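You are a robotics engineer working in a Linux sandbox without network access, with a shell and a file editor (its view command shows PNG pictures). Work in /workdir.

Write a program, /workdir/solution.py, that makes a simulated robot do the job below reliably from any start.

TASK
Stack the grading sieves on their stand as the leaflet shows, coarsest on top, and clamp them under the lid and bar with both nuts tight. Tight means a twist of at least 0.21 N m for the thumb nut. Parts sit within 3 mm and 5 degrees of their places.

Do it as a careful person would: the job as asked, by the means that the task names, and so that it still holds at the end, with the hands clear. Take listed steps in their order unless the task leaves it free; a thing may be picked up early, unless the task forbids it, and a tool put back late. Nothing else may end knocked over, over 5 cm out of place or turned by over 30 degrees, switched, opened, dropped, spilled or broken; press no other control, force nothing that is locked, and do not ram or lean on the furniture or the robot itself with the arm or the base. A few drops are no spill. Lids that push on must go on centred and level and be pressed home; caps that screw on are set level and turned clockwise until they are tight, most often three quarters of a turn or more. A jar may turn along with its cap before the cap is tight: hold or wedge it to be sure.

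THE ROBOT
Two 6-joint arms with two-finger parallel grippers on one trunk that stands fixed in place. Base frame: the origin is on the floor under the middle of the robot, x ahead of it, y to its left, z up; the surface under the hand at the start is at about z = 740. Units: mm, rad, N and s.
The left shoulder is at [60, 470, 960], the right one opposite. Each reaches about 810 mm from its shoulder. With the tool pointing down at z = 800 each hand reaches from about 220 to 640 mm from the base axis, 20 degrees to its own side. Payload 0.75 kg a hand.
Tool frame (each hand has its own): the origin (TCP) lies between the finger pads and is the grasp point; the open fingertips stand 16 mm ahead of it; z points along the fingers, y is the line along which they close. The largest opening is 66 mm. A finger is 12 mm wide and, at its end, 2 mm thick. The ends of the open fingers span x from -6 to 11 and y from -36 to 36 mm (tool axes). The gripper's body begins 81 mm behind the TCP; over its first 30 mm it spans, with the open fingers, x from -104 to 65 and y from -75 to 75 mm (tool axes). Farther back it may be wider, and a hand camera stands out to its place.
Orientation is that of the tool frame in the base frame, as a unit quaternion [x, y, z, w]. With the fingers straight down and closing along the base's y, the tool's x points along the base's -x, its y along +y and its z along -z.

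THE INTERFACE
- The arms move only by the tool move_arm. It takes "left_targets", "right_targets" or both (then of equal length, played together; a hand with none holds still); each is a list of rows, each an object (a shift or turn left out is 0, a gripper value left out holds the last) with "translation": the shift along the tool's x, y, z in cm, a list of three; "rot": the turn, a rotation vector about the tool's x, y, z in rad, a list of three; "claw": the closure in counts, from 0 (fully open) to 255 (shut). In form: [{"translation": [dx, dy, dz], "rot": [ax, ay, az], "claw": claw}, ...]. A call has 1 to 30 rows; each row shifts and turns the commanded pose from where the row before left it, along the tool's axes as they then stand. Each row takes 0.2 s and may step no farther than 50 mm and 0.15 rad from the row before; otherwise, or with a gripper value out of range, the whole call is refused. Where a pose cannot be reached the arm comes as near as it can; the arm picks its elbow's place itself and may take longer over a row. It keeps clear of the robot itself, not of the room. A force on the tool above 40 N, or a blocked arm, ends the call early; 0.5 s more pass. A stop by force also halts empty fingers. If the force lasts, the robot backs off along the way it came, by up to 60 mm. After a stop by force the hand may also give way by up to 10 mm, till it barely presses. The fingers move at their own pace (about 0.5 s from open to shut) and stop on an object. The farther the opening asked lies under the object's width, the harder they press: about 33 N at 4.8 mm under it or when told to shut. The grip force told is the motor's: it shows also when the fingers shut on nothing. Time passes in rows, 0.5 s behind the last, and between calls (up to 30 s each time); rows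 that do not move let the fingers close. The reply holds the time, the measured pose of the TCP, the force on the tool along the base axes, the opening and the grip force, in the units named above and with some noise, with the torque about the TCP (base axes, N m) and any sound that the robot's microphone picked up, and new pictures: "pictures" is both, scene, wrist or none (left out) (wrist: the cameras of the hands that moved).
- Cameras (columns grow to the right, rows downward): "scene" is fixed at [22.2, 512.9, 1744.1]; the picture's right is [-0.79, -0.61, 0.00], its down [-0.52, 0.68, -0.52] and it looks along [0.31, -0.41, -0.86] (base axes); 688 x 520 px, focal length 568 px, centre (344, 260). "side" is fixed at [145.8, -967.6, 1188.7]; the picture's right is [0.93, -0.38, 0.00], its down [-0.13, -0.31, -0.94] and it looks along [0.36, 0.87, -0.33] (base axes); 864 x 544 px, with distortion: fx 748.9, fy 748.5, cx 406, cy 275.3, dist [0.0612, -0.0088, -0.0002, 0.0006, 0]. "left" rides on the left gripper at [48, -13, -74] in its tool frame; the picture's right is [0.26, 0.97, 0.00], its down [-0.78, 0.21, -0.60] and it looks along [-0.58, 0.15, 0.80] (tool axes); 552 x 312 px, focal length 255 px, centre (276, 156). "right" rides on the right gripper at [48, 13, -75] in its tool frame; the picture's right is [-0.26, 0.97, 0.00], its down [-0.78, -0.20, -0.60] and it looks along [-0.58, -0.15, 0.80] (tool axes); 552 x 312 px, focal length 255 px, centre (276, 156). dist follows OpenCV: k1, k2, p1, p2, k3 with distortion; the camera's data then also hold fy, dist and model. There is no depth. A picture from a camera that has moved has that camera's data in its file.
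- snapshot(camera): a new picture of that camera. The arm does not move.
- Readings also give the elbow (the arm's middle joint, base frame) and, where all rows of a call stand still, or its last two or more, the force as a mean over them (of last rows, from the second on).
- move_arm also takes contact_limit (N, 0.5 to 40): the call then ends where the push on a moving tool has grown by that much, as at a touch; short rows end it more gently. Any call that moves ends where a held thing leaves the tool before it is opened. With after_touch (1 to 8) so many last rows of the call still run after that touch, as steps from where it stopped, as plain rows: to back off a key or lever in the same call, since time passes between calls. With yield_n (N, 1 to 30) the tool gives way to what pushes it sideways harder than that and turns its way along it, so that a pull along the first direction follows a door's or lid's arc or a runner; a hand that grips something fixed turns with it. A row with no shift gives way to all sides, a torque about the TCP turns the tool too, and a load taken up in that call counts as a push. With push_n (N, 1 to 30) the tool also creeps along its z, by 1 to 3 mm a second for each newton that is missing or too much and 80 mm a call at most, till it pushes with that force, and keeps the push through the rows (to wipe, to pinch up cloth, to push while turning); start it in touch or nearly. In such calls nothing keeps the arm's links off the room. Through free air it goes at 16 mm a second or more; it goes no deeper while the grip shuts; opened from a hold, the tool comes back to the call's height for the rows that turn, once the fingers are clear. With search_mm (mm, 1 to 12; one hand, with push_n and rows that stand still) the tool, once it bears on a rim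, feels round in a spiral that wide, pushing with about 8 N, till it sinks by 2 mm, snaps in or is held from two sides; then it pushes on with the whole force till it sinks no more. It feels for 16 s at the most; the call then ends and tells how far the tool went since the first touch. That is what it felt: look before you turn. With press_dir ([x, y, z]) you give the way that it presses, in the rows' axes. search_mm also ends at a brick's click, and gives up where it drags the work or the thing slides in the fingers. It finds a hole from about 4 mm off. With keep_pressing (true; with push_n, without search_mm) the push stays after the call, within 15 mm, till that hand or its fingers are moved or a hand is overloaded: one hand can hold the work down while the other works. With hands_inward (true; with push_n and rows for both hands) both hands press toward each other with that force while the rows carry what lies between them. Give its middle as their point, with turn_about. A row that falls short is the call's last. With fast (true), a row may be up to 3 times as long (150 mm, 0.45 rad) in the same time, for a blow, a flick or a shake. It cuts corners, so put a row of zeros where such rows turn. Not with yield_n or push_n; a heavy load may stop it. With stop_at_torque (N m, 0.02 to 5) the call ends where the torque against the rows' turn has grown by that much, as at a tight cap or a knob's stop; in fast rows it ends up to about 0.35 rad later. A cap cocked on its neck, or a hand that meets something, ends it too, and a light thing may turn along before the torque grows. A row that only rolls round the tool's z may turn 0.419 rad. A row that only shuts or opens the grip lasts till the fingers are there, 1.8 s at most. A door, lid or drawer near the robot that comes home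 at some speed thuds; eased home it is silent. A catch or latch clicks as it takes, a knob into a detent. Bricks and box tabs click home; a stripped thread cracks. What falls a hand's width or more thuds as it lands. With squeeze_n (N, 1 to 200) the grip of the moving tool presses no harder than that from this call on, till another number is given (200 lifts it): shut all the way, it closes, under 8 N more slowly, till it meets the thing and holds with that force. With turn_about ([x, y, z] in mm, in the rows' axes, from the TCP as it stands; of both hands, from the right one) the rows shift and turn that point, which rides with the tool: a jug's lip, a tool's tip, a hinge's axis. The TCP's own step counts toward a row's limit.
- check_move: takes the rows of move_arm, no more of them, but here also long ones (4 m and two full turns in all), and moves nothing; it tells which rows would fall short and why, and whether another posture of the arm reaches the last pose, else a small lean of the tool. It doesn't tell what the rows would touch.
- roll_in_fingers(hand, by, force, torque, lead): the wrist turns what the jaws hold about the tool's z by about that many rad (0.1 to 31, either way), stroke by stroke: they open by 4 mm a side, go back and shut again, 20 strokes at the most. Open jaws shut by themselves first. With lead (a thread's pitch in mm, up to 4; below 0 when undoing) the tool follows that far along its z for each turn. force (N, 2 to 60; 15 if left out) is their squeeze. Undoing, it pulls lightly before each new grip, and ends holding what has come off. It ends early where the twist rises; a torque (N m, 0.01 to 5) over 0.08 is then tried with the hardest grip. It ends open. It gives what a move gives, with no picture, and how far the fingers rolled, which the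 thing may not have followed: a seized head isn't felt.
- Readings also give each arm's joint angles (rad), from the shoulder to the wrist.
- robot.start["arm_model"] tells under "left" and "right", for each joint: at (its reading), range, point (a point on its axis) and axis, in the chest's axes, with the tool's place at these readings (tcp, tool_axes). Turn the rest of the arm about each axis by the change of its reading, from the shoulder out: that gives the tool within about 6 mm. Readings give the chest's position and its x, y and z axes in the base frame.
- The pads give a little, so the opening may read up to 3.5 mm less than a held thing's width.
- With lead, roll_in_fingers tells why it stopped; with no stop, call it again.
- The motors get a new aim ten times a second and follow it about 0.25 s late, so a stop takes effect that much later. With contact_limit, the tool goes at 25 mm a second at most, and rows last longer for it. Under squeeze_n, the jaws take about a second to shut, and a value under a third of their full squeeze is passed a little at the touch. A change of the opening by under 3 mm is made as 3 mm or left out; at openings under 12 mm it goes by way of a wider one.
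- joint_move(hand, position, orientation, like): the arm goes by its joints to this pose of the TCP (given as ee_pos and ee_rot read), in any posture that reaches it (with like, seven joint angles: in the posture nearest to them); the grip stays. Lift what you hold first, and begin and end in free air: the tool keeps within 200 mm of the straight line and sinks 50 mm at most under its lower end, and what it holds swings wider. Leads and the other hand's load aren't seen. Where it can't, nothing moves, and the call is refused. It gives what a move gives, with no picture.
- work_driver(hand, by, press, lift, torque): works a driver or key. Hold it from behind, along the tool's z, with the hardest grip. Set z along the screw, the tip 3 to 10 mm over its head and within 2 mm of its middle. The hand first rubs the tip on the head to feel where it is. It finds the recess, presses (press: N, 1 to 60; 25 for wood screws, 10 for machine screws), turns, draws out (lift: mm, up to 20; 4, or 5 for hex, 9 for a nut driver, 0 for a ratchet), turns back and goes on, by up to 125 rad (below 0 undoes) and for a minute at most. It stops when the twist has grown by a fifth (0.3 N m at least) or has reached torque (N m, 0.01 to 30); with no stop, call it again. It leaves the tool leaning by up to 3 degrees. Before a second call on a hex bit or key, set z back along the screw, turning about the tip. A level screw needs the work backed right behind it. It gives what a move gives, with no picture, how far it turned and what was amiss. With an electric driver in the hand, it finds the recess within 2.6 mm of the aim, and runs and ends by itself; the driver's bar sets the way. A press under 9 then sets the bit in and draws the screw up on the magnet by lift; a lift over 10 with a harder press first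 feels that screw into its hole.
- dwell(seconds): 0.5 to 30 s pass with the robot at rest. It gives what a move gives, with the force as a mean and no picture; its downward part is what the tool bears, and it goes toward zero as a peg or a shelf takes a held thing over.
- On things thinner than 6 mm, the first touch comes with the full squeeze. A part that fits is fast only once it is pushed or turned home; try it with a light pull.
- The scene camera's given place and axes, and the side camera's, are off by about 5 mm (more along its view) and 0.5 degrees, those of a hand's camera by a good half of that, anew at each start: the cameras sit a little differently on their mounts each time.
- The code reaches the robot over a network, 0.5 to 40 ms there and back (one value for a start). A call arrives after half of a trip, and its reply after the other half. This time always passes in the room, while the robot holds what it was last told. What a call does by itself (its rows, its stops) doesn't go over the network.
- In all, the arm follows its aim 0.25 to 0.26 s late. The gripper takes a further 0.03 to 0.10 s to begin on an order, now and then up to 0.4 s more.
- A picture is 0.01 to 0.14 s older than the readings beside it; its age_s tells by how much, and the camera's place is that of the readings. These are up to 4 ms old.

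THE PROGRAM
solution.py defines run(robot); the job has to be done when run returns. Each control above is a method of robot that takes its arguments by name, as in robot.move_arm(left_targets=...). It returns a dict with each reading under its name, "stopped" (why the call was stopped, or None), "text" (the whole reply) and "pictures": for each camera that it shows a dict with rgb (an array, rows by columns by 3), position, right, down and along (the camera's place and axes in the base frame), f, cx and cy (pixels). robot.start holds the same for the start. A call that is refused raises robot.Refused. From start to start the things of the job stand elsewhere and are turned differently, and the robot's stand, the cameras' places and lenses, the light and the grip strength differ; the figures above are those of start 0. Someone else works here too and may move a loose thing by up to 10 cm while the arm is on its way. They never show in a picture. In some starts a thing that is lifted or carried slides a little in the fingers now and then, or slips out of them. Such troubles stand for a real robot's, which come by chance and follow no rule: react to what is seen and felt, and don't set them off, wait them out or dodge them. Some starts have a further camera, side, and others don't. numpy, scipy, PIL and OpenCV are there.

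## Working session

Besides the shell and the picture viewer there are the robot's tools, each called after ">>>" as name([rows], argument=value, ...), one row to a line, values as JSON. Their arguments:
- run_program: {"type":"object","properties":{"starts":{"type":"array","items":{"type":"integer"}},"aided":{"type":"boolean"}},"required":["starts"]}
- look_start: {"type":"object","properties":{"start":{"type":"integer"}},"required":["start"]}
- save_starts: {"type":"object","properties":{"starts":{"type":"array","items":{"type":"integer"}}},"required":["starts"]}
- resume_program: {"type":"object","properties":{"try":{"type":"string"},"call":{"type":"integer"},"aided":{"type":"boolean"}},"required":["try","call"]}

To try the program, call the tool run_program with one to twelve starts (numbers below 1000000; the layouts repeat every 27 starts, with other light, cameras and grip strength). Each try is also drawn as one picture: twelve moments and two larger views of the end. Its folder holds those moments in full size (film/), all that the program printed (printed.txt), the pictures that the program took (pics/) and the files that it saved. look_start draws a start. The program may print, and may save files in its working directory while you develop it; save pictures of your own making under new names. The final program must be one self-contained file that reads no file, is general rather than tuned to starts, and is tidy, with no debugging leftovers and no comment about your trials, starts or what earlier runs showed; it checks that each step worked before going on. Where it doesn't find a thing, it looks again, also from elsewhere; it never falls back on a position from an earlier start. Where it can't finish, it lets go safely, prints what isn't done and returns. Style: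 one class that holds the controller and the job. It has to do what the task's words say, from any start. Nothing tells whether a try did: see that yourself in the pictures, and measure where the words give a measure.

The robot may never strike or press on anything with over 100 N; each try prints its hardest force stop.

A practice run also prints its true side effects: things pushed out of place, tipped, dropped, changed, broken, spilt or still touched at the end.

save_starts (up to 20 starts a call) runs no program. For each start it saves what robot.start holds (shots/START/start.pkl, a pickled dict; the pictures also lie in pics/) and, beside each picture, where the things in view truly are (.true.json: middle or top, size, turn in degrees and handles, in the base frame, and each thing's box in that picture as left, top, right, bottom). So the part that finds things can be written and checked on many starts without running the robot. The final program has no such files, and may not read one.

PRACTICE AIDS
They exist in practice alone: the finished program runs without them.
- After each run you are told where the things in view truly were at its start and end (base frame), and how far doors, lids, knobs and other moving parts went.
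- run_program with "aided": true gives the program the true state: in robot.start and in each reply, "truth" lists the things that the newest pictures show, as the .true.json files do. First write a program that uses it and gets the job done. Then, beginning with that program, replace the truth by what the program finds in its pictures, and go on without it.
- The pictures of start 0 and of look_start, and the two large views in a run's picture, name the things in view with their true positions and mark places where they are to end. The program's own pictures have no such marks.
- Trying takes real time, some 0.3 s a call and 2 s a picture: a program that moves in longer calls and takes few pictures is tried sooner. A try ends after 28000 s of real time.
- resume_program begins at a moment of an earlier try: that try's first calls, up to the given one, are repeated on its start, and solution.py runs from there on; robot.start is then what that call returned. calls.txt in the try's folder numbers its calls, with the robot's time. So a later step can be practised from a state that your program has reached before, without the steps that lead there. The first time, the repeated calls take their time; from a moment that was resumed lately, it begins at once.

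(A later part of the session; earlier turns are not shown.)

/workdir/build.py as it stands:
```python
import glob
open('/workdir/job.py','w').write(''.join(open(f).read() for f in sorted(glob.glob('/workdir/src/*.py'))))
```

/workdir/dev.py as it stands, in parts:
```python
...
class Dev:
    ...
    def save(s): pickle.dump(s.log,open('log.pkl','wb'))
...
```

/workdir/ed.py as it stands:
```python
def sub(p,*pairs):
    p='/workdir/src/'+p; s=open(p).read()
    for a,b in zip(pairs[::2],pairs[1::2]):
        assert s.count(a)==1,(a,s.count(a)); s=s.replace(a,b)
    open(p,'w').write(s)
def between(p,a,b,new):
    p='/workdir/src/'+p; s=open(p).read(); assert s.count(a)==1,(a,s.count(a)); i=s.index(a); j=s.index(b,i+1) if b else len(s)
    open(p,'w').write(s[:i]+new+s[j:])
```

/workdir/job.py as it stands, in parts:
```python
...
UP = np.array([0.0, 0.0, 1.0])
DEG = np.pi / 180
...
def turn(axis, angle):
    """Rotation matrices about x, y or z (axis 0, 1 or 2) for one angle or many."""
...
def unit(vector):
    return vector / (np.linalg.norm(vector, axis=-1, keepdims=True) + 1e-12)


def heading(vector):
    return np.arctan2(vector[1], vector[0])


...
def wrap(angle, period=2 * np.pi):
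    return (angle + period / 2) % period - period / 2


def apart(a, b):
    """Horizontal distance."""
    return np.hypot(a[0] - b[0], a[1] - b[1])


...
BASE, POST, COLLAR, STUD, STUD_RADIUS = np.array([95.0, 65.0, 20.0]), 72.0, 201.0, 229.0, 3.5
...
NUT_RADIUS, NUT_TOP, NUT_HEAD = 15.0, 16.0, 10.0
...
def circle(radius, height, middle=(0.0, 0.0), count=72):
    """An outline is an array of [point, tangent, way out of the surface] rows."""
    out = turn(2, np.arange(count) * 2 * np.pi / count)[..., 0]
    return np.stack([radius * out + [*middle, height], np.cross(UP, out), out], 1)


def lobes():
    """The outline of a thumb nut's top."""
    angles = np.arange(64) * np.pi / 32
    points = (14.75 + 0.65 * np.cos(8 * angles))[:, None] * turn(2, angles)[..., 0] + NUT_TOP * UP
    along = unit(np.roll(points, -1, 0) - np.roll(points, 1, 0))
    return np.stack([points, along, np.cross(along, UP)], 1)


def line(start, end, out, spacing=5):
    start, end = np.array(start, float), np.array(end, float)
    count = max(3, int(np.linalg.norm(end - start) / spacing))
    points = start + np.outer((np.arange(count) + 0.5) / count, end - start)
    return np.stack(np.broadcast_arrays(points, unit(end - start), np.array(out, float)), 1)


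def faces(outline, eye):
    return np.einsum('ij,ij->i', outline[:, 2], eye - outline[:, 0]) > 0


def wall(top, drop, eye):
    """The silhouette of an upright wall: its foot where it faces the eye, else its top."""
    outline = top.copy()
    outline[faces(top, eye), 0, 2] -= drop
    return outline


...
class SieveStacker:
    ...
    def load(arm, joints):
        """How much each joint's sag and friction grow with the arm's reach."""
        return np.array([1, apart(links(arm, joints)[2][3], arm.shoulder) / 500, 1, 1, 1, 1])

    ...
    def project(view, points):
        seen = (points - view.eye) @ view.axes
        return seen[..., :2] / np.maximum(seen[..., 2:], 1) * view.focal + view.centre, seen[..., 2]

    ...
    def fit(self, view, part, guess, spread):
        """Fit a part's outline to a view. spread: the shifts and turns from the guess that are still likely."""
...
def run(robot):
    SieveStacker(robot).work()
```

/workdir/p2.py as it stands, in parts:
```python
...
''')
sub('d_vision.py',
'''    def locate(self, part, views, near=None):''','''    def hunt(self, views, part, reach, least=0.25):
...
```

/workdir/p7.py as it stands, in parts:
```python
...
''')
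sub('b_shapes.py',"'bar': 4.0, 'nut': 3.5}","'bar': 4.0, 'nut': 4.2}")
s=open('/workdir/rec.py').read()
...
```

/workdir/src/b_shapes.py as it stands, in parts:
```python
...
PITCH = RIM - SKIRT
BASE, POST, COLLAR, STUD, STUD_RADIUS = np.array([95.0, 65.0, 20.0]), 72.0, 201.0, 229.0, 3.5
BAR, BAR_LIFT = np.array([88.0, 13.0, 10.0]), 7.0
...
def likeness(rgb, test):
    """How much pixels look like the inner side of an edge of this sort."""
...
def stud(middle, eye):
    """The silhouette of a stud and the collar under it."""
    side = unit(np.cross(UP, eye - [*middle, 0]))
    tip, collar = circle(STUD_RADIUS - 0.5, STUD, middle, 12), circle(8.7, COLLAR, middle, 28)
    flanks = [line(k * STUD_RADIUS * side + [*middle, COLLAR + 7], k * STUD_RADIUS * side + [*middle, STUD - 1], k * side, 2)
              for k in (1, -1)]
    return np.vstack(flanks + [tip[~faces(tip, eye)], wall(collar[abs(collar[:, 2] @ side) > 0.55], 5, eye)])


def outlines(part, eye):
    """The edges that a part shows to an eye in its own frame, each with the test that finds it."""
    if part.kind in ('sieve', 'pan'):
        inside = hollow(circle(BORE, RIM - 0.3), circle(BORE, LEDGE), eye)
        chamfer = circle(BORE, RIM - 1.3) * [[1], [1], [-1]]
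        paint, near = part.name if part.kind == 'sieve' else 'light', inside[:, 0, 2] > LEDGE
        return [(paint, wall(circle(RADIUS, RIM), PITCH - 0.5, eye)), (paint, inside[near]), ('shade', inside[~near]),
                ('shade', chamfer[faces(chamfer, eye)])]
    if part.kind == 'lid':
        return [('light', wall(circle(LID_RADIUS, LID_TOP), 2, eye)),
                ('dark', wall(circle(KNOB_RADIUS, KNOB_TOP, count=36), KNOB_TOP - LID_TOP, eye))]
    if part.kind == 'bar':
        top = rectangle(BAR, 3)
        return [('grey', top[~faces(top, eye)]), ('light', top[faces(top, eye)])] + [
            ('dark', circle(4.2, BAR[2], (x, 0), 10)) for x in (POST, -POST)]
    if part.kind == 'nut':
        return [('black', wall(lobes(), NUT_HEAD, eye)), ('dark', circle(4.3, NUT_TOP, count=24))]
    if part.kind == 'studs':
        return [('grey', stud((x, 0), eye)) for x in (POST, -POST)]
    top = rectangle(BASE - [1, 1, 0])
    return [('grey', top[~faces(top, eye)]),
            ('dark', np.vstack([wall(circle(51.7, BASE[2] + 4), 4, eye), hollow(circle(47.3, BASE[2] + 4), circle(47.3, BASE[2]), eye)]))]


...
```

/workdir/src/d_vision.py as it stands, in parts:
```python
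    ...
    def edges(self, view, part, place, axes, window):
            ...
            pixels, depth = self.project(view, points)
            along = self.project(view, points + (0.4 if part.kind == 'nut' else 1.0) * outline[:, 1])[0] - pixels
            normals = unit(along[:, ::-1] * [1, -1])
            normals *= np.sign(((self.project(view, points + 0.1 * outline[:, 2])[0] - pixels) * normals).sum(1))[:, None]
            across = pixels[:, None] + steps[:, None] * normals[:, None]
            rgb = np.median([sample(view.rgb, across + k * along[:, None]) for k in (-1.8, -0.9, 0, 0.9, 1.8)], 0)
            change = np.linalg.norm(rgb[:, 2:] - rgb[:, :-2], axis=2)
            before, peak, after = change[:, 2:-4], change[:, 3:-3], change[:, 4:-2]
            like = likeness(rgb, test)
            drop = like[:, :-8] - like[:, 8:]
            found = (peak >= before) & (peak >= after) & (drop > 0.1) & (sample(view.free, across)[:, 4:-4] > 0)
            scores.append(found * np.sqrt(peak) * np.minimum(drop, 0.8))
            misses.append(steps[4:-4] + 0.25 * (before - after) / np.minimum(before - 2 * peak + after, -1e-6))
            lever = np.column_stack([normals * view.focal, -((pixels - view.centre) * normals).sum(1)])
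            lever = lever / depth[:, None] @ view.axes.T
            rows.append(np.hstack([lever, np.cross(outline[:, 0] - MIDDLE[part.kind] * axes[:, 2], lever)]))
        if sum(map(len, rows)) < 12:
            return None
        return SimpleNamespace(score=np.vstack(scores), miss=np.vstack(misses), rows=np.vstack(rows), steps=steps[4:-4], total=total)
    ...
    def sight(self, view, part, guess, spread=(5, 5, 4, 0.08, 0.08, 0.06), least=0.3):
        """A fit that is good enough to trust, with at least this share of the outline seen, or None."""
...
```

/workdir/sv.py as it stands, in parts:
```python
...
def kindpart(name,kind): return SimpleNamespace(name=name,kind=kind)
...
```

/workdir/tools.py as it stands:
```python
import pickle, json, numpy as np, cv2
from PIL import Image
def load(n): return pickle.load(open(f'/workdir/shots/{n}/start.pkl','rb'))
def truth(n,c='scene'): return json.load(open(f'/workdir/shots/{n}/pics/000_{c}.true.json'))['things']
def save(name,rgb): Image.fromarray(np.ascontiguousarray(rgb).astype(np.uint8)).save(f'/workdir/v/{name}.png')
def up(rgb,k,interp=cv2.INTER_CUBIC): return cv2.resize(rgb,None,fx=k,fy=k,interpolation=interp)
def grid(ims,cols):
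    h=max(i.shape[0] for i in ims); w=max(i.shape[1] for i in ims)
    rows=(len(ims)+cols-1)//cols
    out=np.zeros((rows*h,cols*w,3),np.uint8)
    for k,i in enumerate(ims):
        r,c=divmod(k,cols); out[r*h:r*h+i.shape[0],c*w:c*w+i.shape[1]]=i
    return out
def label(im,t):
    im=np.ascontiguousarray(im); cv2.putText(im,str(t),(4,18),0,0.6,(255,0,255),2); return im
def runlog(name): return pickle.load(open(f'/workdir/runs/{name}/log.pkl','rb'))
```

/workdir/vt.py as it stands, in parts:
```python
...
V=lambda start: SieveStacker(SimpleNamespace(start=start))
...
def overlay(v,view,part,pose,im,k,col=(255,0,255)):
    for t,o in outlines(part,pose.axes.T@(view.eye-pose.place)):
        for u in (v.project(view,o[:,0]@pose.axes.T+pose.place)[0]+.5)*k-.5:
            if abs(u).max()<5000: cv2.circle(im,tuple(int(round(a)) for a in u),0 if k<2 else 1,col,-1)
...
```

View /workdir/v/a.png

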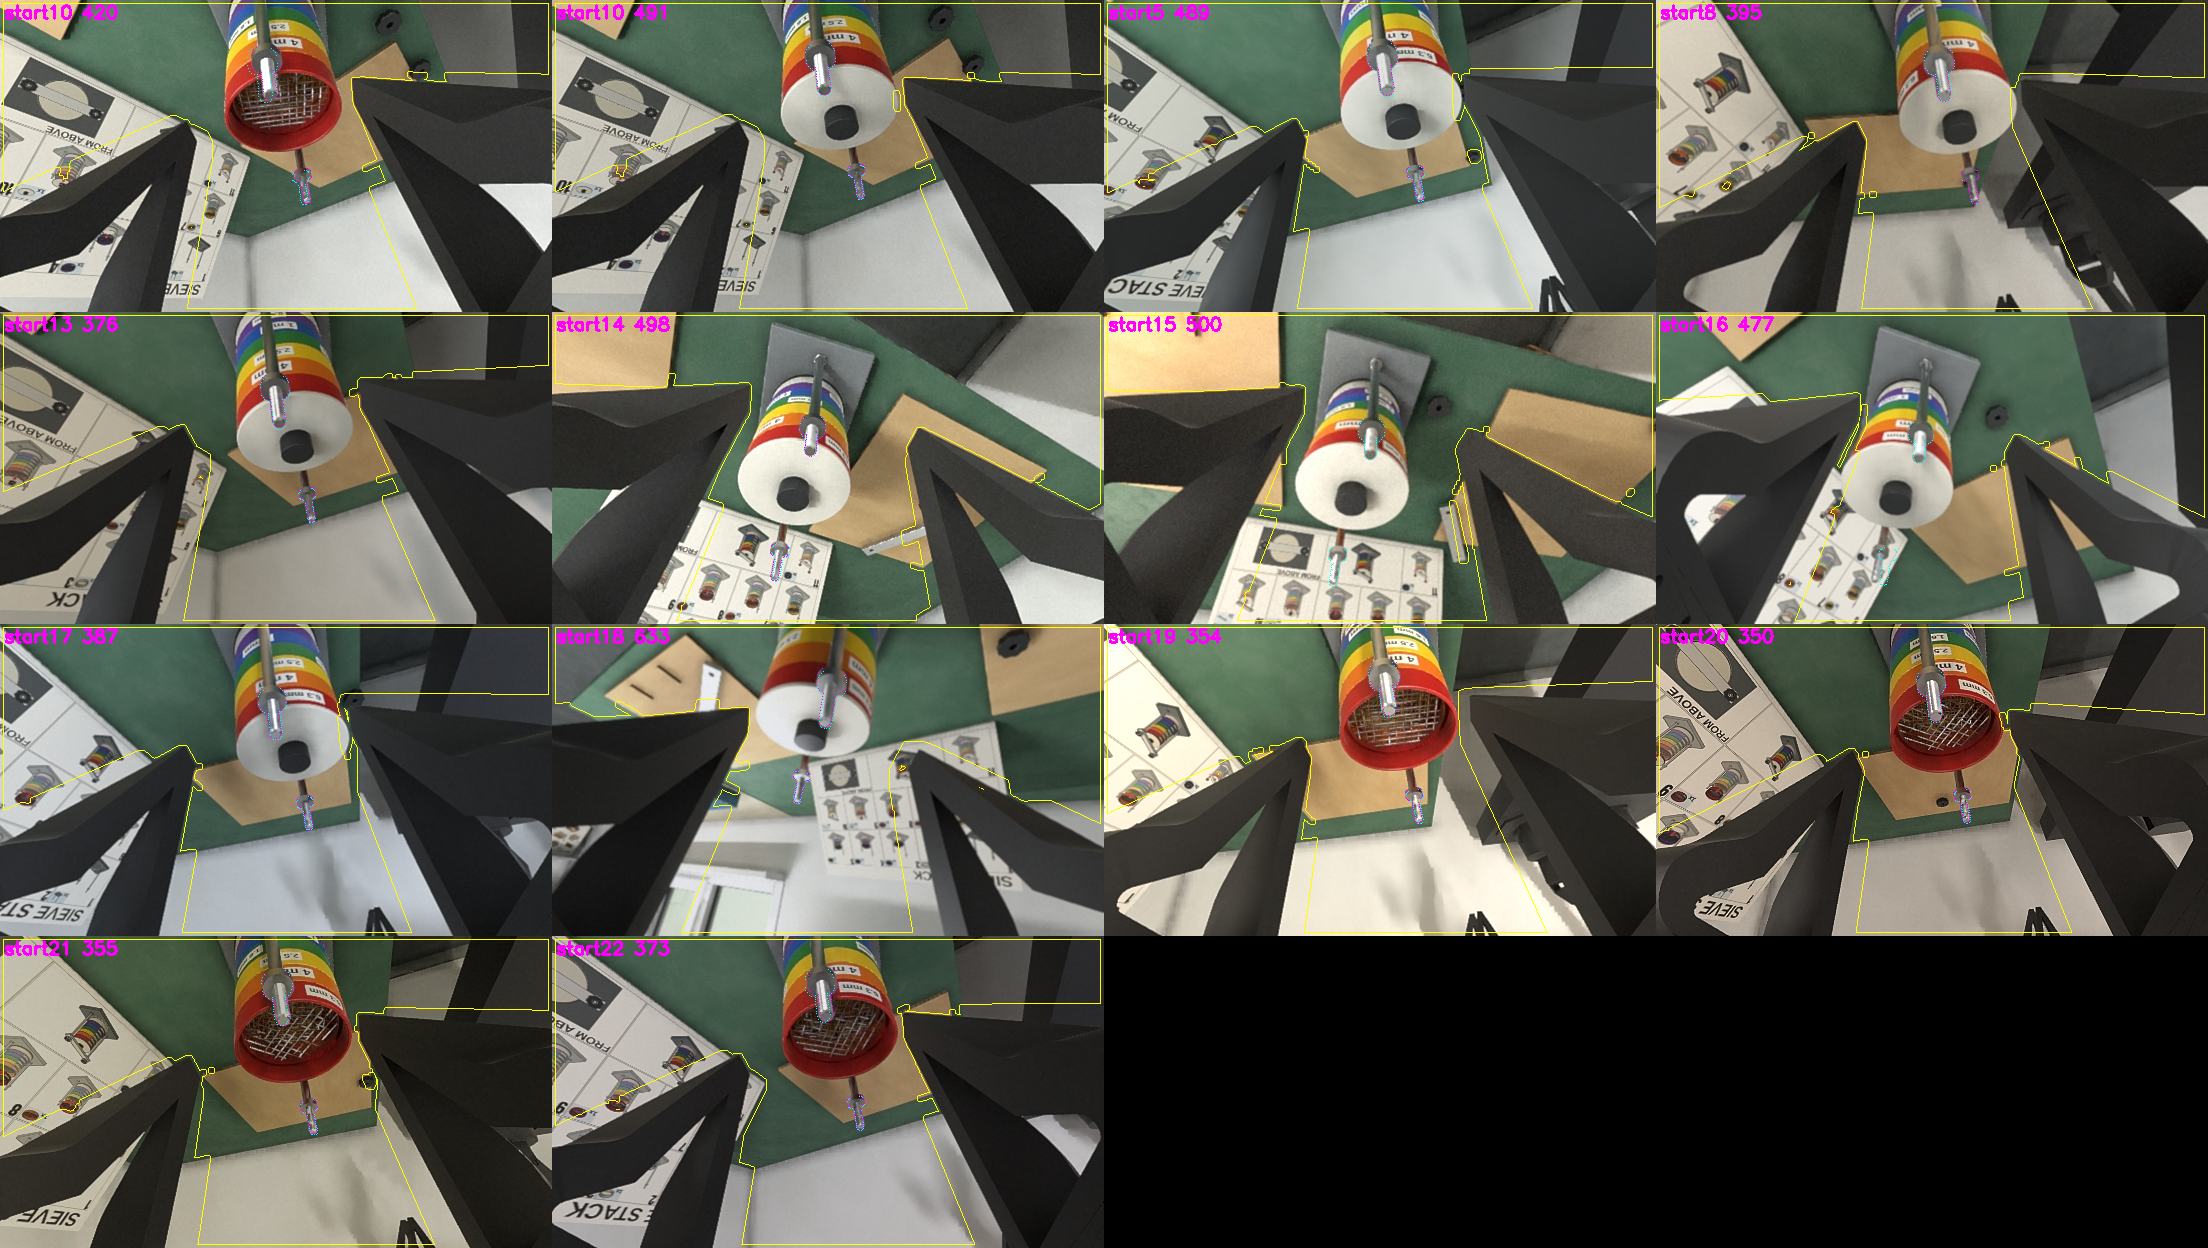

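```bash
cd /workdir && python - <<'E'
from ed import sub
sub('d_vision.py',"""            like = likeness(rgb, test)
            drop = like[:, :-8] - like[:, 8:]
""","""            like = np.array([likeness(rgb, option) for option in test.split(' or ')])
            drop = (like[..., :-8] - like[..., 8:]).max(0)
""")
sub('b_shapes.py',"[('grey', stud((x, 0), eye))","[('grey or dark', stud((x, 0), eye))")
E
cat > t37.py <<'E'
from vt import *
import pickle,sv
C=pickle.load(open('v/studs.pkl','rb')); v=V(tools.load(0)); P=sv.kindpart('studs','studs'); rng=np.random.default_rng(1)
for c in C:
    T=[t for t in c.view.truth if 'stand' in t['name']][0]; out=[]
    for k in range(5):
        g=SimpleNamespace(place=c.guess[0]+(k>0)*rng.normal(size=3)*[2,2,1],axes=turn(2,(k>0)*rng.normal()*0.03)@c.guess[1])
        f=v.sight(c.view,P,g,(3,3,1,0.002,0.002,0.04),least=0.2)
        out.append('NONE' if f is None else '%4.1f,%4.1f y%4.1f m%.2f'%(*(f.place-T['centre'])[:2],wrap(np.degrees(heading(f.axes[:,0]))-T['yaw'],180),f.match))
    print(c.run[9:],c.n,' | '.join(out))
E
python t37.py
```

```text
10 420  4.9, 0.1 y 0.2 m0.81 |  5.1, 0.4 y 0.2 m0.88 |  4.9, 0.1 y 0.2 m0.81 |  5.1, 0.4 y 0.2 m0.83 |  5.1, 0.3 y 0.2 m0.75
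10 446  5.5, 0.3 y-0.0 m0.87 |  2.6,-3.8 y-0.2 m0.73 |  4.7,-0.8 y 0.0 m0.84 |  5.4, 0.2 y 0.0 m0.88 |  5.4, 0.1 y 0.0 m0.86
10 491  4.9, 1.0 y 0.1 m0.92 |  5.0, 1.2 y 0.1 m0.92 |  4.9, 1.0 y 0.1 m0.91 |  4.8, 0.9 y 0.1 m0.92 |  5.3, 1.7 y 0.1 m0.89
5 453  2.8, 2.7 y 0.4 m0.78 |  2.7, 2.4 y 0.4 m0.83 |  2.6, 2.0 y 0.4 m0.76 |  2.7, 2.6 y 0.4 m0.79 |  2.7, 2.5 y 0.4 m0.78
5 489  3.4, 2.7 y 0.3 m0.79 |  3.5, 3.0 y 0.3 m0.80 |  3.3, 2.5 y 0.3 m0.79 |  3.4, 2.4 y 0.3 m0.79 |  3.5, 3.1 y 0.3 m0.81
8 348  8.3,-6.8 y-1.1 m0.72 |  7.9,-5.8 y-1.3 m0.63 |  8.0,-6.0 y-1.3 m0.63 |  8.0,-6.2 y-1.3 m0.60 |  8.4,-6.0 y-1.0 m0.66
8 395  8.0,-6.4 y-1.0 m0.67 | 10.8,-7.3 y 1.1 m0.49 |  8.1,-6.2 y-1.0 m0.62 |  7.9,-6.3 y-0.9 m0.70 |  8.0,-6.6 y-1.0 m0.68
13 340  5.5,-1.9 y 0.4 m0.80 |  5.6,-1.9 y 0.4 m0.80 |  5.5,-2.1 y 0.4 m0.82 |  5.5,-1.8 y 0.4 m0.80 |  5.8,-1.4 y 0.4 m0.84
13 376  5.8,-1.6 y 0.5 m0.78 |  5.6,-2.1 y 0.5 m0.78 |  5.8,-1.7 y 0.5 m0.76 |  6.1,-1.0 y 0.5 m0.77 |  5.7,-2.0 y 0.5 m0.77
14 458  3.2, 2.3 y-0.3 m0.76 |  3.8, 2.3 y-0.3 m0.81 |  1.8,-2.4 y 2.9 m0.63 |  2.6, 2.0 y-0.3 m0.69 |  3.1, 2.2 y-0.3 m0.74
14 498  3.4, 2.2 y-0.2 m0.88 |  3.7, 2.3 y-0.2 m0.88 |  3.2, 2.2 y-0.2 m0.88 |  3.4, 2.2 y-0.2 m0.90 |  3.4, 2.2 y-0.2 m0.82
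15 463 -6.6, 0.2 y-0.5 m0.60 | -6.3, 0.2 y-0.5 m0.61 | -6.9, 0.2 y-0.5 m0.61 | -9.6,-0.2 y-0.3 m0.65 | -8.8,-0.1 y-0.4 m0.67
15 500 -6.1,-0.2 y-0.3 m0.76 | -5.5,-0.2 y-0.3 m0.76 | -6.1,-0.2 y-0.3 m0.73 | -6.3,-0.3 y-0.3 m0.77 | -6.4,-0.2 y-0.3 m0.75
16 436 -1.7, 2.8 y 0.8 m0.72 | -1.7, 2.9 y 0.7 m0.72 | -1.5, 3.0 y 0.7 m0.73 | -3.8, 6.1 y-2.3 m0.58 | -1.2, 3.4 y 0.7 m0.74
16 477 -1.0, 2.9 y 0.8 m0.86 | -4.9, 6.7 y 5.1 m0.53 | -4.4, 6.7 y 4.8 m0.58 | -5.1, 7.2 y 5.5 m0.53 | -4.7, 5.5 y 4.4 m0.52
17 355 -11.0, 1.0 y 0.5 m0.75 | -10.9, 0.3 y 0.6 m0.75 | -10.9, 1.8 y 0.5 m0.77 | -11.0, 0.7 y 0.4 m0.75 | -10.9, 1.6 y 0.5 m0.76
17 387 -10.6, 1.0 y 0.8 m0.85 | -13.3, 0.3 y-1.3 m0.56 | -10.7, 0.6 y 0.8 m0.82 | -10.7, 0.6 y 0.8 m0.82 | -10.6, 2.0 y 0.7 m0.81
18 598  6.6, 1.0 y 0.3 m0.59 |  6.5, 1.0 y 0.3 m0.62 |  6.3, 0.8 y 0.5 m0.52 |  6.2, 1.2 y 0.3 m0.58 |  6.1, 0.7 y 0.7 m0.55
18 633  6.7, 0.6 y 0.1 m0.67 |  5.2, 1.7 y 0.2 m0.72 |  5.7, 1.4 y 0.2 m0.69 |  7.1, 0.3 y 0.1 m0.69 |  7.0, 0.4 y 0.1 m0.66
18 669  6.0, 1.1 y 0.3 m0.73 |  6.2, 1.0 y 0.3 m0.72 |  6.1, 1.1 y 0.3 m0.72 |  6.3, 0.9 y 0.3 m0.73 |  6.6, 0.6 y 0.3 m0.74
19 354  2.8,-1.4 y 0.4 m0.73 |  2.8,-1.5 y 0.4 m0.77 |  2.6,-0.4 y 0.4 m0.69 |  2.7,-0.7 y 0.4 m0.72 |  2.9,-2.5 y 0.3 m0.81
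19 388  2.9,-2.0 y 0.5 m0.80 |  2.9,-2.8 y 0.4 m0.69 |  2.9,-2.9 y 0.5 m0.66 |  2.8,-1.5 y 0.4 m0.72 |  2.8,-1.0 y 0.5 m0.77
20 350 -1.0,-0.3 y 0.2 m0.77 | -1.0,-0.0 y 0.2 m0.76 | -1.0,-0.3 y 0.2 m0.78 | -1.0,-0.0 y 0.2 m0.78 | -1.0,-0.1 y 0.2 m0.74
20 385 -1.5, 0.5 y 0.6 m0.67 | -1.5, 0.2 y 0.6 m0.70 | -1.6, 0.1 y 0.6 m0.71 | -1.6,-0.6 y 0.6 m0.67 | -1.6,-0.4 y 0.6 m0.69
21 355 -1.5,-0.3 y-0.8 m0.74 |  1.9,-4.7 y 2.1 m0.60 | -1.5, 0.1 y-0.9 m0.74 | -1.5,-0.2 y-0.9 m0.72 | -1.7,-5.0 y-0.7 m0.65
21 392 -1.2, 0.5 y-0.6 m0.64 | -1.1, 1.2 y-0.7 m0.65 | -1.1, 1.5 y-0.7 m0.64 |  0.5,-1.9 y 0.7 m0.69 | -1.3,-0.1 y-0.6 m0.59
22 373  2.5, 4.9 y 0.5 m0.76 |  5.1, 2.1 y 3.3 m0.58 |  2.5, 5.2 y 0.5 m0.74 |  2.4, 4.8 y 0.5 m0.78 |  2.3, 4.6 y 0.5 m0.76
22 407  1.8, 4.4 y 1.0 m0.77 |  1.7, 4.2 y 1.1 m0.70 |  2.4, 5.6 y 1.0 m0.81 |  1.4, 2.6 y 1.0 m0.71 |  1.8, 4.7 y 1.0 m0.73
```

```bash
cd /workdir && cat > t37.py <<'E'
from vt import *
import pickle,sv
C=pickle.load(open('v/studs.pkl','rb')); v=V(tools.load(0)); P=sv.kindpart('studs','studs'); rng=np.random.default_rng(1); t0=time.time()
for c in C:
    T=[t for t in c.view.truth if 'stand' in t['name']][0]; out=[]
    for k in range(4):
        g=SimpleNamespace(place=c.guess[0]+(k>0)*rng.normal(size=3)*[2,2,0.5],axes=turn(2,(k>0)*rng.normal()*0.03)@c.guess[1])
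        G=[SimpleNamespace(place=g.place+a*g.axes[:,0],axes=turn(2,y)@g.axes) for a in(-3,0,3) for y in(-0.05,0,0.05)]
        f=max(filter(None,(v.sight(c.view,P,g,(3,3,0.5,0.002,0.002,0.03),least=0.2) for g in G)),key=lambda f:f.share,default=None)
        out.append('NONE' if f is None else '%4.1f,%4.1f y%4.1f m%.2f'%(*(f.place-T['centre'])[:2],wrap(np.degrees(heading(f.axes[:,0]))-T['yaw'],180),f.match))
    print(c.run[9:],c.n,' | '.join(out))
print(time.time()-t0)
E
python t37.py
```

```text
10 420  4.7,-0.1 y 0.2 m0.86 |  4.8, 0.1 y 0.2 m0.88 |  4.7,-0.1 y 0.3 m0.86 |  4.7, 0.0 y 0.3 m0.86
10 446  5.1,-0.3 y 0.0 m0.93 |  4.8,-0.7 y 0.0 m0.84 |  5.0,-0.4 y 0.0 m0.88 |  4.6,-0.8 y 0.0 m0.83
10 491  4.6, 0.6 y 0.1 m0.94 |  4.6, 0.6 y 0.1 m0.94 |  4.6, 0.7 y 0.1 m0.93 |  4.6, 0.6 y 0.1 m0.93
5 453  2.7, 2.5 y 0.4 m0.83 |  2.6, 2.2 y 0.4 m0.79 |  2.9, 3.0 y 0.4 m0.90 |  2.8, 2.9 y 0.4 m0.87
5 489  3.3, 2.2 y 0.3 m0.79 |  3.1, 1.8 y 0.3 m0.79 |  3.3, 2.2 y 0.3 m0.80 |  3.3, 2.2 y 0.2 m0.81
8 348  8.4,-7.2 y-1.1 m0.72 |  8.5,-6.8 y-1.1 m0.71 |  8.5,-7.5 y-1.2 m0.72 |  8.3,-7.4 y-1.3 m0.71
8 395  8.0,-6.6 y-1.0 m0.67 |  8.0,-6.4 y-1.0 m0.72 |  8.0,-5.9 y-1.1 m0.69 |  8.0,-6.3 y-1.0 m0.68
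13 340  5.3,-2.3 y 0.4 m0.86 |  5.5,-2.0 y 0.4 m0.83 |  5.6,-1.8 y 0.3 m0.85 |  5.5,-2.1 y 0.4 m0.83
13 376  5.7,-2.1 y 0.5 m0.78 |  5.7,-1.9 y 0.5 m0.78 |  5.7,-2.0 y 0.5 m0.78 |  5.7,-2.0 y 0.5 m0.80
14 458  0.8, 1.0 y 0.1 m0.69 | -1.5, 4.3 y-3.0 m0.74 | -1.3, 4.4 y-2.9 m0.70 |  1.0, 5.4 y-3.1 m0.70
14 498  2.9, 2.1 y-0.2 m0.92 |  2.3, 2.0 y-0.2 m0.86 |  3.1, 2.1 y-0.2 m0.91 |  3.5, 2.2 y-0.3 m0.90
15 463 -9.4,-0.2 y-0.3 m0.65 | -7.3, 0.1 y-0.5 m0.59 | -8.8,-0.2 y-0.3 m0.66 | -9.3,-0.2 y-0.3 m0.66
15 500 -6.8,-0.2 y-0.3 m0.75 | -6.9,-0.2 y-0.3 m0.75 | -6.3,-0.2 y-0.3 m0.78 | -6.3,-0.2 y-0.3 m0.76
16 436 -1.9, 2.5 y 0.8 m0.74 | -1.8, 2.6 y 0.8 m0.74 | -1.9, 2.5 y 0.9 m0.75 | -1.8, 2.6 y 0.8 m0.74
16 477 -1.5, 2.3 y 0.8 m0.84 | -1.8, 2.0 y 0.8 m0.80 | -1.7, 2.1 y 0.8 m0.81 | -1.4, 2.5 y 0.8 m0.85
17 355 -11.0, 0.4 y 0.6 m0.78 | -11.0, 0.9 y 0.5 m0.77 | -11.1, 0.4 y 0.5 m0.75 | -10.9, 0.2 y 0.7 m0.78
17 387 -10.7, 0.6 y 0.8 m0.85 | -10.6, 1.4 y 0.9 m0.88 | -10.7, 0.4 y 0.8 m0.84 | -10.7, 0.7 y 0.8 m0.86
18 598  6.4, 5.6 y-2.3 m0.69 |  6.7, 0.9 y 0.2 m0.62 |  6.3, 0.7 y 0.7 m0.60 |  6.0, 5.8 y-2.2 m0.69
18 633  6.3, 0.9 y 0.1 m0.71 |  6.1, 1.1 y 0.2 m0.70 |  4.5, 2.4 y 0.2 m0.71 |  6.7, 0.6 y 0.1 m0.71
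18 669  6.0, 1.1 y 0.3 m0.73 |  6.1, 1.0 y 0.3 m0.75 |  6.2, 1.0 y 0.3 m0.74 |  6.5, 0.7 y 0.3 m0.75
19 354  2.9,-2.7 y 0.4 m0.77 |  2.9,-1.8 y 0.3 m0.78 |  3.2,-2.9 y 0.6 m0.80 |  3.0,-2.9 y 0.4 m0.77
19 388  2.8,-2.1 y 0.5 m0.79 |  2.8,-1.6 y 0.5 m0.77 |  2.9,-2.3 y 0.5 m0.77 |  2.8,-1.9 y 0.5 m0.74
20 350 -0.8,-1.3 y 0.3 m0.85 | -0.8,-1.6 y 0.4 m0.84 | -0.8,-1.0 y 0.4 m0.83 | -0.8,-1.5 y 0.3 m0.85
20 385 -1.6,-0.0 y 0.6 m0.71 | -1.6, 0.8 y 0.7 m0.73 | -1.6, 0.6 y 0.7 m0.72 | -1.5, 0.2 y 0.6 m0.77
21 355 -1.6,-1.0 y-0.8 m0.76 | -1.7,-5.1 y-0.8 m0.69 | -5.4,-4.2 y-3.8 m0.69 | -1.6,-1.0 y-0.9 m0.74
21 392  0.3,-3.5 y 0.7 m0.67 | -4.2,-2.5 y-2.8 m0.58 |  0.5,-1.4 y 0.8 m0.69 |  0.3,-3.3 y 0.7 m0.66
22 373  1.9, 3.8 y 0.6 m0.74 |  1.9, 3.8 y 0.6 m0.74 |  1.6, 3.5 y 0.7 m0.64 |  1.8, 3.4 y 0.5 m0.63
22 407  1.6, 3.8 y 1.1 m0.74 |  1.9, 4.4 y 1.0 m0.77 |  1.4, 3.3 y 1.1 m0.74 |  1.7, 4.2 y 1.1 m0.76
28.39873480796814
```

```bash
cd /workdir && cat > t36.py <<'E'
from vt import *
import pickle,sv
C=pickle.load(open('v/studs.pkl','rb')); v=V(tools.load(0)); ims=[]; P=sv.kindpart('studs','studs')
for c in C:
    if (c.run[9:],c.n) in (('21',392),('21',355),('14',458),('18',598),('22',407)):
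        w=c.view; g=SimpleNamespace(place=c.guess[0],axes=c.guess[1]); f=v.sight(w,P,g,(3,3,1,0.002,0.002,0.02),least=0.2)
        for s in (1,-1):
            u=v.project(w,f.place+f.axes@[s*72,0,212])[0].astype(int); k=6; h=36
            im=up(w.raw,k).copy(); overlay(v,w,P,f,im,k); u=np.clip(u,h,[552-h,312-h])
            ims.append(label(im[(u[1]-h)*k:(u[1]+h)*k,(u[0]-h)*k:(u[0]+h)*k].copy(),'%s %d'%(c.run[4:],c.n)))
save('a',grid(ims,4))
E
python t36.py
```

```text
(no output)
```

View /workdir/v/a.png

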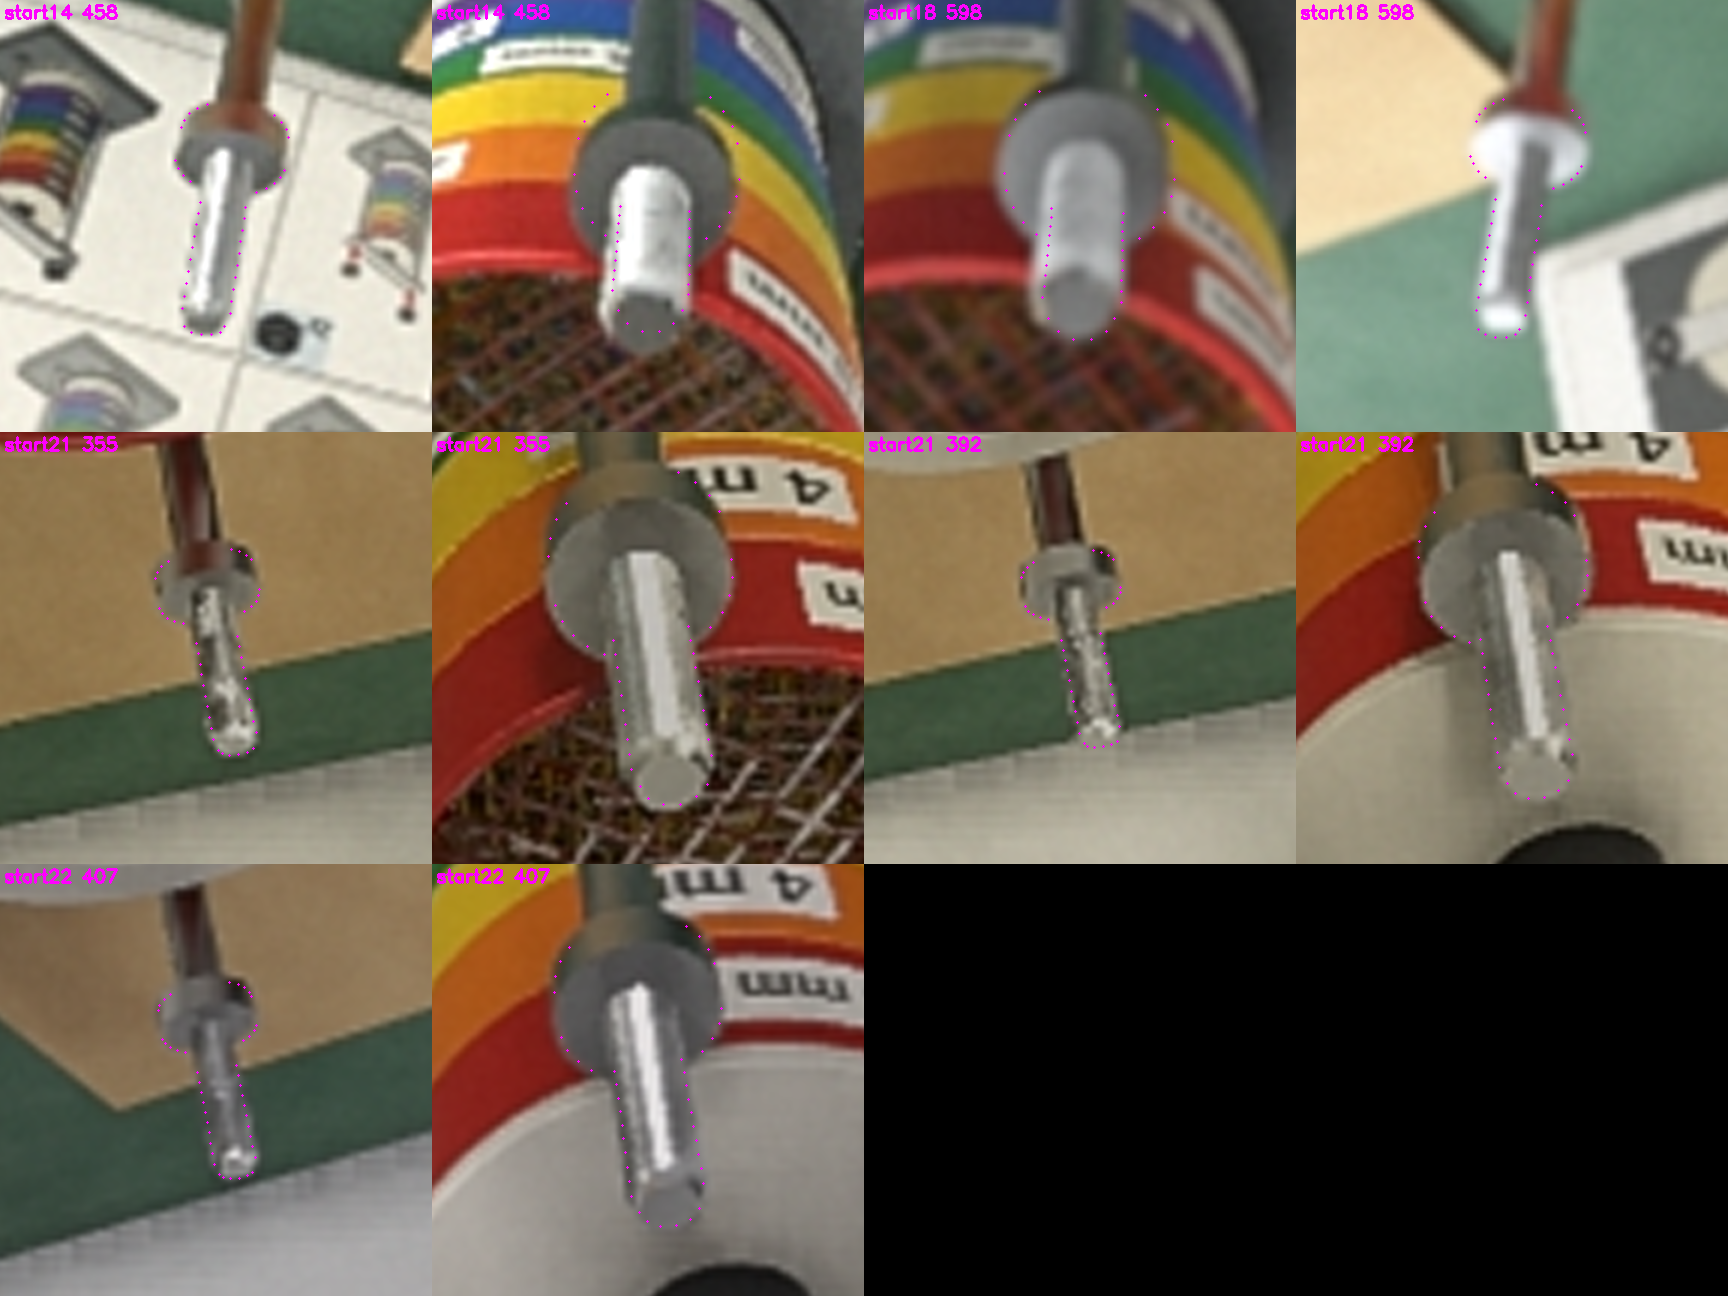

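```bash
cd /workdir && cat > t38.py <<'E'
from vt import *
import vt,pickle,sv
C=pickle.load(open('v/studs.pkl','rb')); v=V(tools.load(0)); P=sv.kindpart('studs','studs')
def mk(rs,rt,rc,th,top=STUD):
    def stud(middle, eye):
        side = unit(np.cross(UP, eye - [*middle, 0]))
        tip, collar = circle(rt, top, middle, 12), circle(rc, COLLAR, middle, 28)
        flanks = [line(k * rs * side + [*middle, COLLAR + 7], k * rs * side + [*middle, STUD - 2], k * side, 2) for k in (1, -1)]
        return np.vstack(flanks + [tip[~faces(tip, eye)], wall(collar[abs(collar[:, 2] @ side) > 0.55], th, eye)])
    vt.stud=stud
for p in [(3.5,3,8.7,5),(3.8,3,8.7,5),(4,3,8.7,5),(3.8,3,9,5),(3.8,3,9,4),(3.8,3,9,6),(3.8,3.4,9,5),(3.8,2.6,9,5),(3.8,3,9.2,5),(3.8,3,9,5,230),(3.8,3,9,5,228)]:
    mk(*p); M=[]
    for c in C:
        g=SimpleNamespace(place=c.guess[0],axes=c.guess[1]); f=v.sight(c.view,P,g,(3,3,1,0.002,0.002,0.025),least=0.2); M.append((f.match,1/np.sqrt(np.linalg.det(f.doubt[:2,:2]))) if f else (0,0))
    print(p,np.mean(M,0).round(3).tolist(),np.min(M,0).round(2).tolist())
E
python t38.py
```

```text
(3.5, 3, 8.7, 5) [0.736, 16.662] [0.55, 9.48]
(3.8, 3, 8.7, 5) [0.829, 19.002] [0.61, 10.81]
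(4, 3, 8.7, 5) [0.836, 19.224] [0.7, 11.44]
(3.8, 3, 9, 5) [0.848, 19.363] [0.69, 12.21]
(3.8, 3, 9, 4) [0.805, 18.721] [0.55, 10.45]
(3.8, 3, 9, 6) [0.826, 17.721] [0.48, 9.25]
(3.8, 3.4, 9, 5) [0.832, 18.494] [0.48, 9.27]
(3.8, 2.6, 9, 5) [0.837, 19.308] [0.68, 11.8]
(3.8, 3, 9.2, 5) [0.821, 18.033] [0.71, 11.31]
(3.8, 3, 9, 5, 230) [0.821, 17.633] [0.64, 11.0]
(3.8, 3, 9, 5, 228) [0.817, 18.936] [0.68, 11.65]
```

```bash
cd /workdir && python - <<'E'
from ed import sub
sub('b_shapes.py',"72.0, 201.0, 229.0, 3.5","72.0, 201.0, 229.0, 3.9")
sub('b_shapes.py',"circle(STUD_RADIUS - 0.5, STUD, middle, 12), circle(8.7, COLLAR, middle, 28)","circle(STUD_RADIUS - 0.9, STUD, middle, 12), circle(8.9, COLLAR, middle, 28)")
sub('b_shapes.py',"[*middle, STUD - 1]","[*middle, STUD - 2]")
E
sed -i 's/(3,3,0.5,0.002,0.002,0.03)/(3,3,1,0.002,0.002,0.025)/; s/for a in(-3,0,3) for y in(-0.05,0,0.05)/for a in(-2,2) for y in(-0.035,0,0.035)/' t37.py; python t37.py | cut -c1-110
```

```text
10 420  5.3, 0.6 y 0.1 m0.90 |  5.4, 0.8 y 0.1 m0.90 |  5.3, 0.6 y 0.1 m0.90 |  5.3, 0.6 y 0.1 m0.90
10 446  5.5, 0.6 y-0.0 m0.94 |  5.6, 0.7 y 0.0 m0.95 |  5.6, 0.6 y 0.0 m0.95 |  5.3, 0.3 y-0.0 m0.96
10 491  5.1, 1.3 y 0.1 m0.89 |  5.0, 1.1 y 0.1 m0.88 |  5.0, 1.3 y 0.1 m0.89 |  5.1, 1.3 y 0.0 m0.92
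5 453  3.1, 3.4 y 0.4 m0.90 |  3.1, 3.1 y 0.3 m0.93 |  3.2, 3.8 y 0.3 m0.89 |  3.2, 3.7 y 0.3 m0.90
5 489  3.6, 3.1 y 0.4 m0.88 |  3.6, 3.1 y 0.4 m0.89 |  3.6, 3.1 y 0.4 m0.88 |  3.5, 2.9 y 0.4 m0.88
8 348  8.3,-6.4 y-1.1 m0.85 |  8.3,-6.4 y-1.1 m0.84 |  8.3,-6.7 y-1.1 m0.83 |  8.4,-6.6 y-1.1 m0.85
8 395  7.8,-6.0 y-1.1 m0.75 |  7.8,-5.9 y-1.0 m0.74 |  7.8,-5.7 y-1.1 m0.74 |  7.8,-5.9 y-1.1 m0.74
13 340  5.8,-1.2 y 0.3 m0.93 |  5.8,-1.2 y 0.3 m0.94 |  5.9,-1.0 y 0.3 m0.93 |  5.8,-1.0 y 0.3 m0.94
13 376  6.1,-1.3 y 0.5 m0.80 |  6.1,-1.3 y 0.5 m0.77 |  6.0,-1.5 y 0.5 m0.79 |  6.2,-1.2 y 0.5 m0.76
14 458  4.2, 2.3 y-0.3 m0.96 |  4.1, 2.3 y-0.3 m0.96 |  4.2, 2.3 y-0.2 m0.95 |  4.3, 2.4 y-0.3 m0.93
14 498  3.8, 2.2 y-0.3 m0.94 |  3.7, 2.2 y-0.2 m0.95 |  3.7, 2.2 y-0.3 m0.93 |  3.9, 2.3 y-0.3 m0.93
15 463 -5.9,-0.2 y-0.5 m0.83 | -5.6,-0.1 y-0.5 m0.87 | -5.4,-0.1 y-0.5 m0.86 | -5.7,-0.1 y-0.5 m0.87
15 500 -5.9,-0.2 y-0.5 m0.82 | -6.1,-0.2 y-0.5 m0.83 | -5.4,-0.2 y-0.4 m0.85 | -5.7,-0.2 y-0.4 m0.80
16 436 -1.5, 2.9 y 0.8 m0.88 | -1.3, 3.2 y 0.8 m0.87 | -1.4, 3.1 y 0.9 m0.88 | -1.3, 3.2 y 0.9 m0.89
16 477 -0.9, 3.2 y 0.8 m0.90 | -0.9, 3.1 y 0.8 m0.90 | -1.0, 3.1 y 0.8 m0.90 | -0.7, 3.3 y 0.8 m0.87
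17 355 -10.8, 1.4 y 0.7 m0.89 | -10.7, 1.7 y 0.7 m0.89 | -10.7, 1.8 y 0.7 m0.90 | -10.8, 1.0 y 0.7 m0.90
17 387 -10.5, 1.6 y 0.8 m0.92 | -10.5, 1.7 y 0.8 m0.90 | -10.6, 1.5 y 0.8 m0.90 | -10.5, 1.4 y 0.8 m0.93
18 598  6.4, 0.8 y 0.6 m0.85 |  6.8, 0.5 y 0.6 m0.82 |  6.7, 0.6 y 0.6 m0.83 |  6.5, 0.7 y 0.6 m0.87
18 633  6.0, 0.8 y 0.3 m0.85 |  6.3, 0.6 y 0.3 m0.83 |  5.9, 1.0 y 0.3 m0.85 |  6.1, 0.8 y 0.3 m0.85
18 669  6.2, 0.7 y 0.5 m0.86 |  6.3, 0.6 y 0.5 m0.85 |  6.2, 0.6 y 0.5 m0.86 |  6.3, 0.6 y 0.5 m0.85
19 354  2.9,-1.7 y 0.5 m0.92 |  3.0,-1.7 y 0.5 m0.90 |  2.9,-1.6 y 0.5 m0.90 |  2.9,-1.5 y 0.5 m0.92
19 388  2.9,-1.6 y 0.4 m0.78 |  2.9,-0.9 y 0.4 m0.78 |  2.9,-1.6 y 0.4 m0.78 |  2.9,-0.9 y 0.5 m0.78
20 350 -0.7,-0.4 y 0.3 m0.94 | -0.7,-0.4 y 0.3 m0.93 | -0.7,-0.2 y 0.3 m0.91 | -0.7,-0.3 y 0.3 m0.93
20 385 -1.7, 0.4 y 0.4 m0.80 | -1.6, 1.2 y 0.4 m0.80 | -1.6, 0.8 y 0.4 m0.79 | -1.6, 0.6 y 0.4 m0.79
21 355 -1.3,-0.6 y-0.8 m0.89 | -1.3,-0.7 y-0.8 m0.89 | -1.3,-0.6 y-0.8 m0.88 | -1.3,-0.0 y-0.7 m0.90
21 392 -1.2, 0.6 y-0.9 m0.75 | -1.2, 0.4 y-0.9 m0.77 | -1.1, 1.3 y-0.9 m0.75 | -1.1, 0.9 y-0.9 m0.75
22 373  2.4, 4.8 y 0.8 m0.83 |  2.4, 4.7 y 0.8 m0.85 |  2.3, 4.4 y 0.8 m0.85 |  2.3, 4.5 y 0.8 m0.86
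22 407  2.1, 4.7 y 1.0 m0.88 |  2.3, 5.1 y 0.9 m0.88 |  1.7, 3.8 y 0.9 m0.78 |  2.3, 5.2 y 1.0 m0.89
18.561177968978882
```

```bash
cd /workdir && cat > t39.py <<'E'
from vt import *
import vt,pickle,sv
C=pickle.load(open('v/nuts.pkl','rb')); v=V(tools.load(0)); P=sv.kindpart('nut','nut')
C=[c for c in C if abs(c.view.width-55)<3]; print(len(C))
orig=outlines
def mk(t1,t2):
    vt.outlines=lambda part,eye:[(t1, wall(lobes(), NUT_HEAD, eye)), (t2, circle(4.3, NUT_TOP, count=24))]
for p in [('black','dark'),('black or light','dark'),('black or light','dark or light')]:
    mk(*p); R={}; none=[]; gone=[]
    for c in C[::2]+[c for c in C[1::2] if c.res is None]:
        T=[t for t in c.view.truth if 'nut' in t['name'] and apart(t['centre'],c.guess[0])<10 and t['centre'][2]>900]
        g=SimpleNamespace(place=c.guess[0],axes=c.guess[1])
        fits=[v.fit(c.view,P,SimpleNamespace(place=g.place,axes=g.axes@turn(2,a*DEG)),(3,3,3,0.01,0.01,0.1)) for a in(0,15,30)]
        f=max(filter(None,fits),key=lambda f:f.share,default=None)
        if not T: gone.append('%s/%d %s'%(c.run[9:],c.n,f and '%.2f/%.2f'%(f.match,f.share)))
        elif f is None or f.share<0.45: none.append('%s/%d %s'%(c.run[9:],c.n,f and '%.2f/%.2f'%(f.match,f.share)))
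        else: R.setdefault((c.run,c.name),[]).append(np.r_[f.place+8*UP-T[0]['centre'],f.share])
    D=np.vstack([np.array(r)-np.r_[np.median(r,0)[:3],0] for r in R.values()])
    print(p,'rms',np.sqrt((D[:,:3]**2).mean(0)).round(2).tolist(),'max',abs(D[:,:3]).max(0),'share %.2f'%D[:,3].mean(),'\n weak',none,'\n gone',gone)
E
python t39.py
```

```text
219
('black', 'dark') rms [0.57, 0.67, 0.53] max [2.2 2.8 2. ] share 0.76 
 weak ['14/582 0.19/0.19', '14/593 0.17/0.17', '14/603 0.19/0.19', '18/910 0.36/0.36', '18/920 0.36/0.36', '14/588 0.22/0.22', '14/598 0.17/0.17', '18/904 0.40/0.40', '18/915 0.39/0.39', '18/924 0.31/0.31'] 
 gone ['13/510 0.58/0.58', '16/549 0.12/0.12', '16/558 0.15/0.15', '17/444 0.75/0.75', '17/452 0.73/0.69', '17/464 0.81/0.77', '17/481 0.68/0.68', '17/497 0.80/0.80', '17/510 0.66/0.66', '17/525 0.52/0.52', '16/544 0.16/0.16', '16/554 0.18/0.18', '16/562 0.23/0.23']
('black or light', 'dark') rms [0.56, 0.66, 0.56] max [2.  2.7 2. ] share 0.78 
 weak ['14/582 0.26/0.26', '14/593 0.26/0.26', '14/603 0.17/0.17', '14/588 0.25/0.25', '14/598 0.26/0.26'] 
 gone ['13/510 0.67/0.67', '16/549 0.22/0.22', '16/558 0.20/0.20', '17/444 0.78/0.78', '17/452 0.71/0.68', '17/464 0.81/0.77', '17/481 0.67/0.67', '17/497 0.81/0.81', '17/510 0.70/0.70', '17/525 0.58/0.58', '16/544 0.20/0.19', '16/554 0.20/0.20', '16/562 0.19/0.19']
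('black or light', 'dark or light') rms [0.56, 0.67, 0.55] max [2.  2.7 2. ] share 0.82 
 weak ['14/582 0.24/0.24', '14/593 0.24/0.24', '14/603 0.24/0.24', '14/588 0.25/0.25', '14/598 0.23/0.23'] 
 gone ['13/510 0.76/0.76', '16/549 0.22/0.22', '16/558 0.23/0.23', '17/444 0.81/0.81', '17/452 0.71/0.68', '17/464 0.81/0.77', '17/481 0.70/0.70', '17/497 0.82/0.82', '17/510 0.78/0.78', '17/525 0.73/0.73', '16/544 0.23/0.23', '16/554 0.23/0.23', '16/562 0.26/0.26']
```

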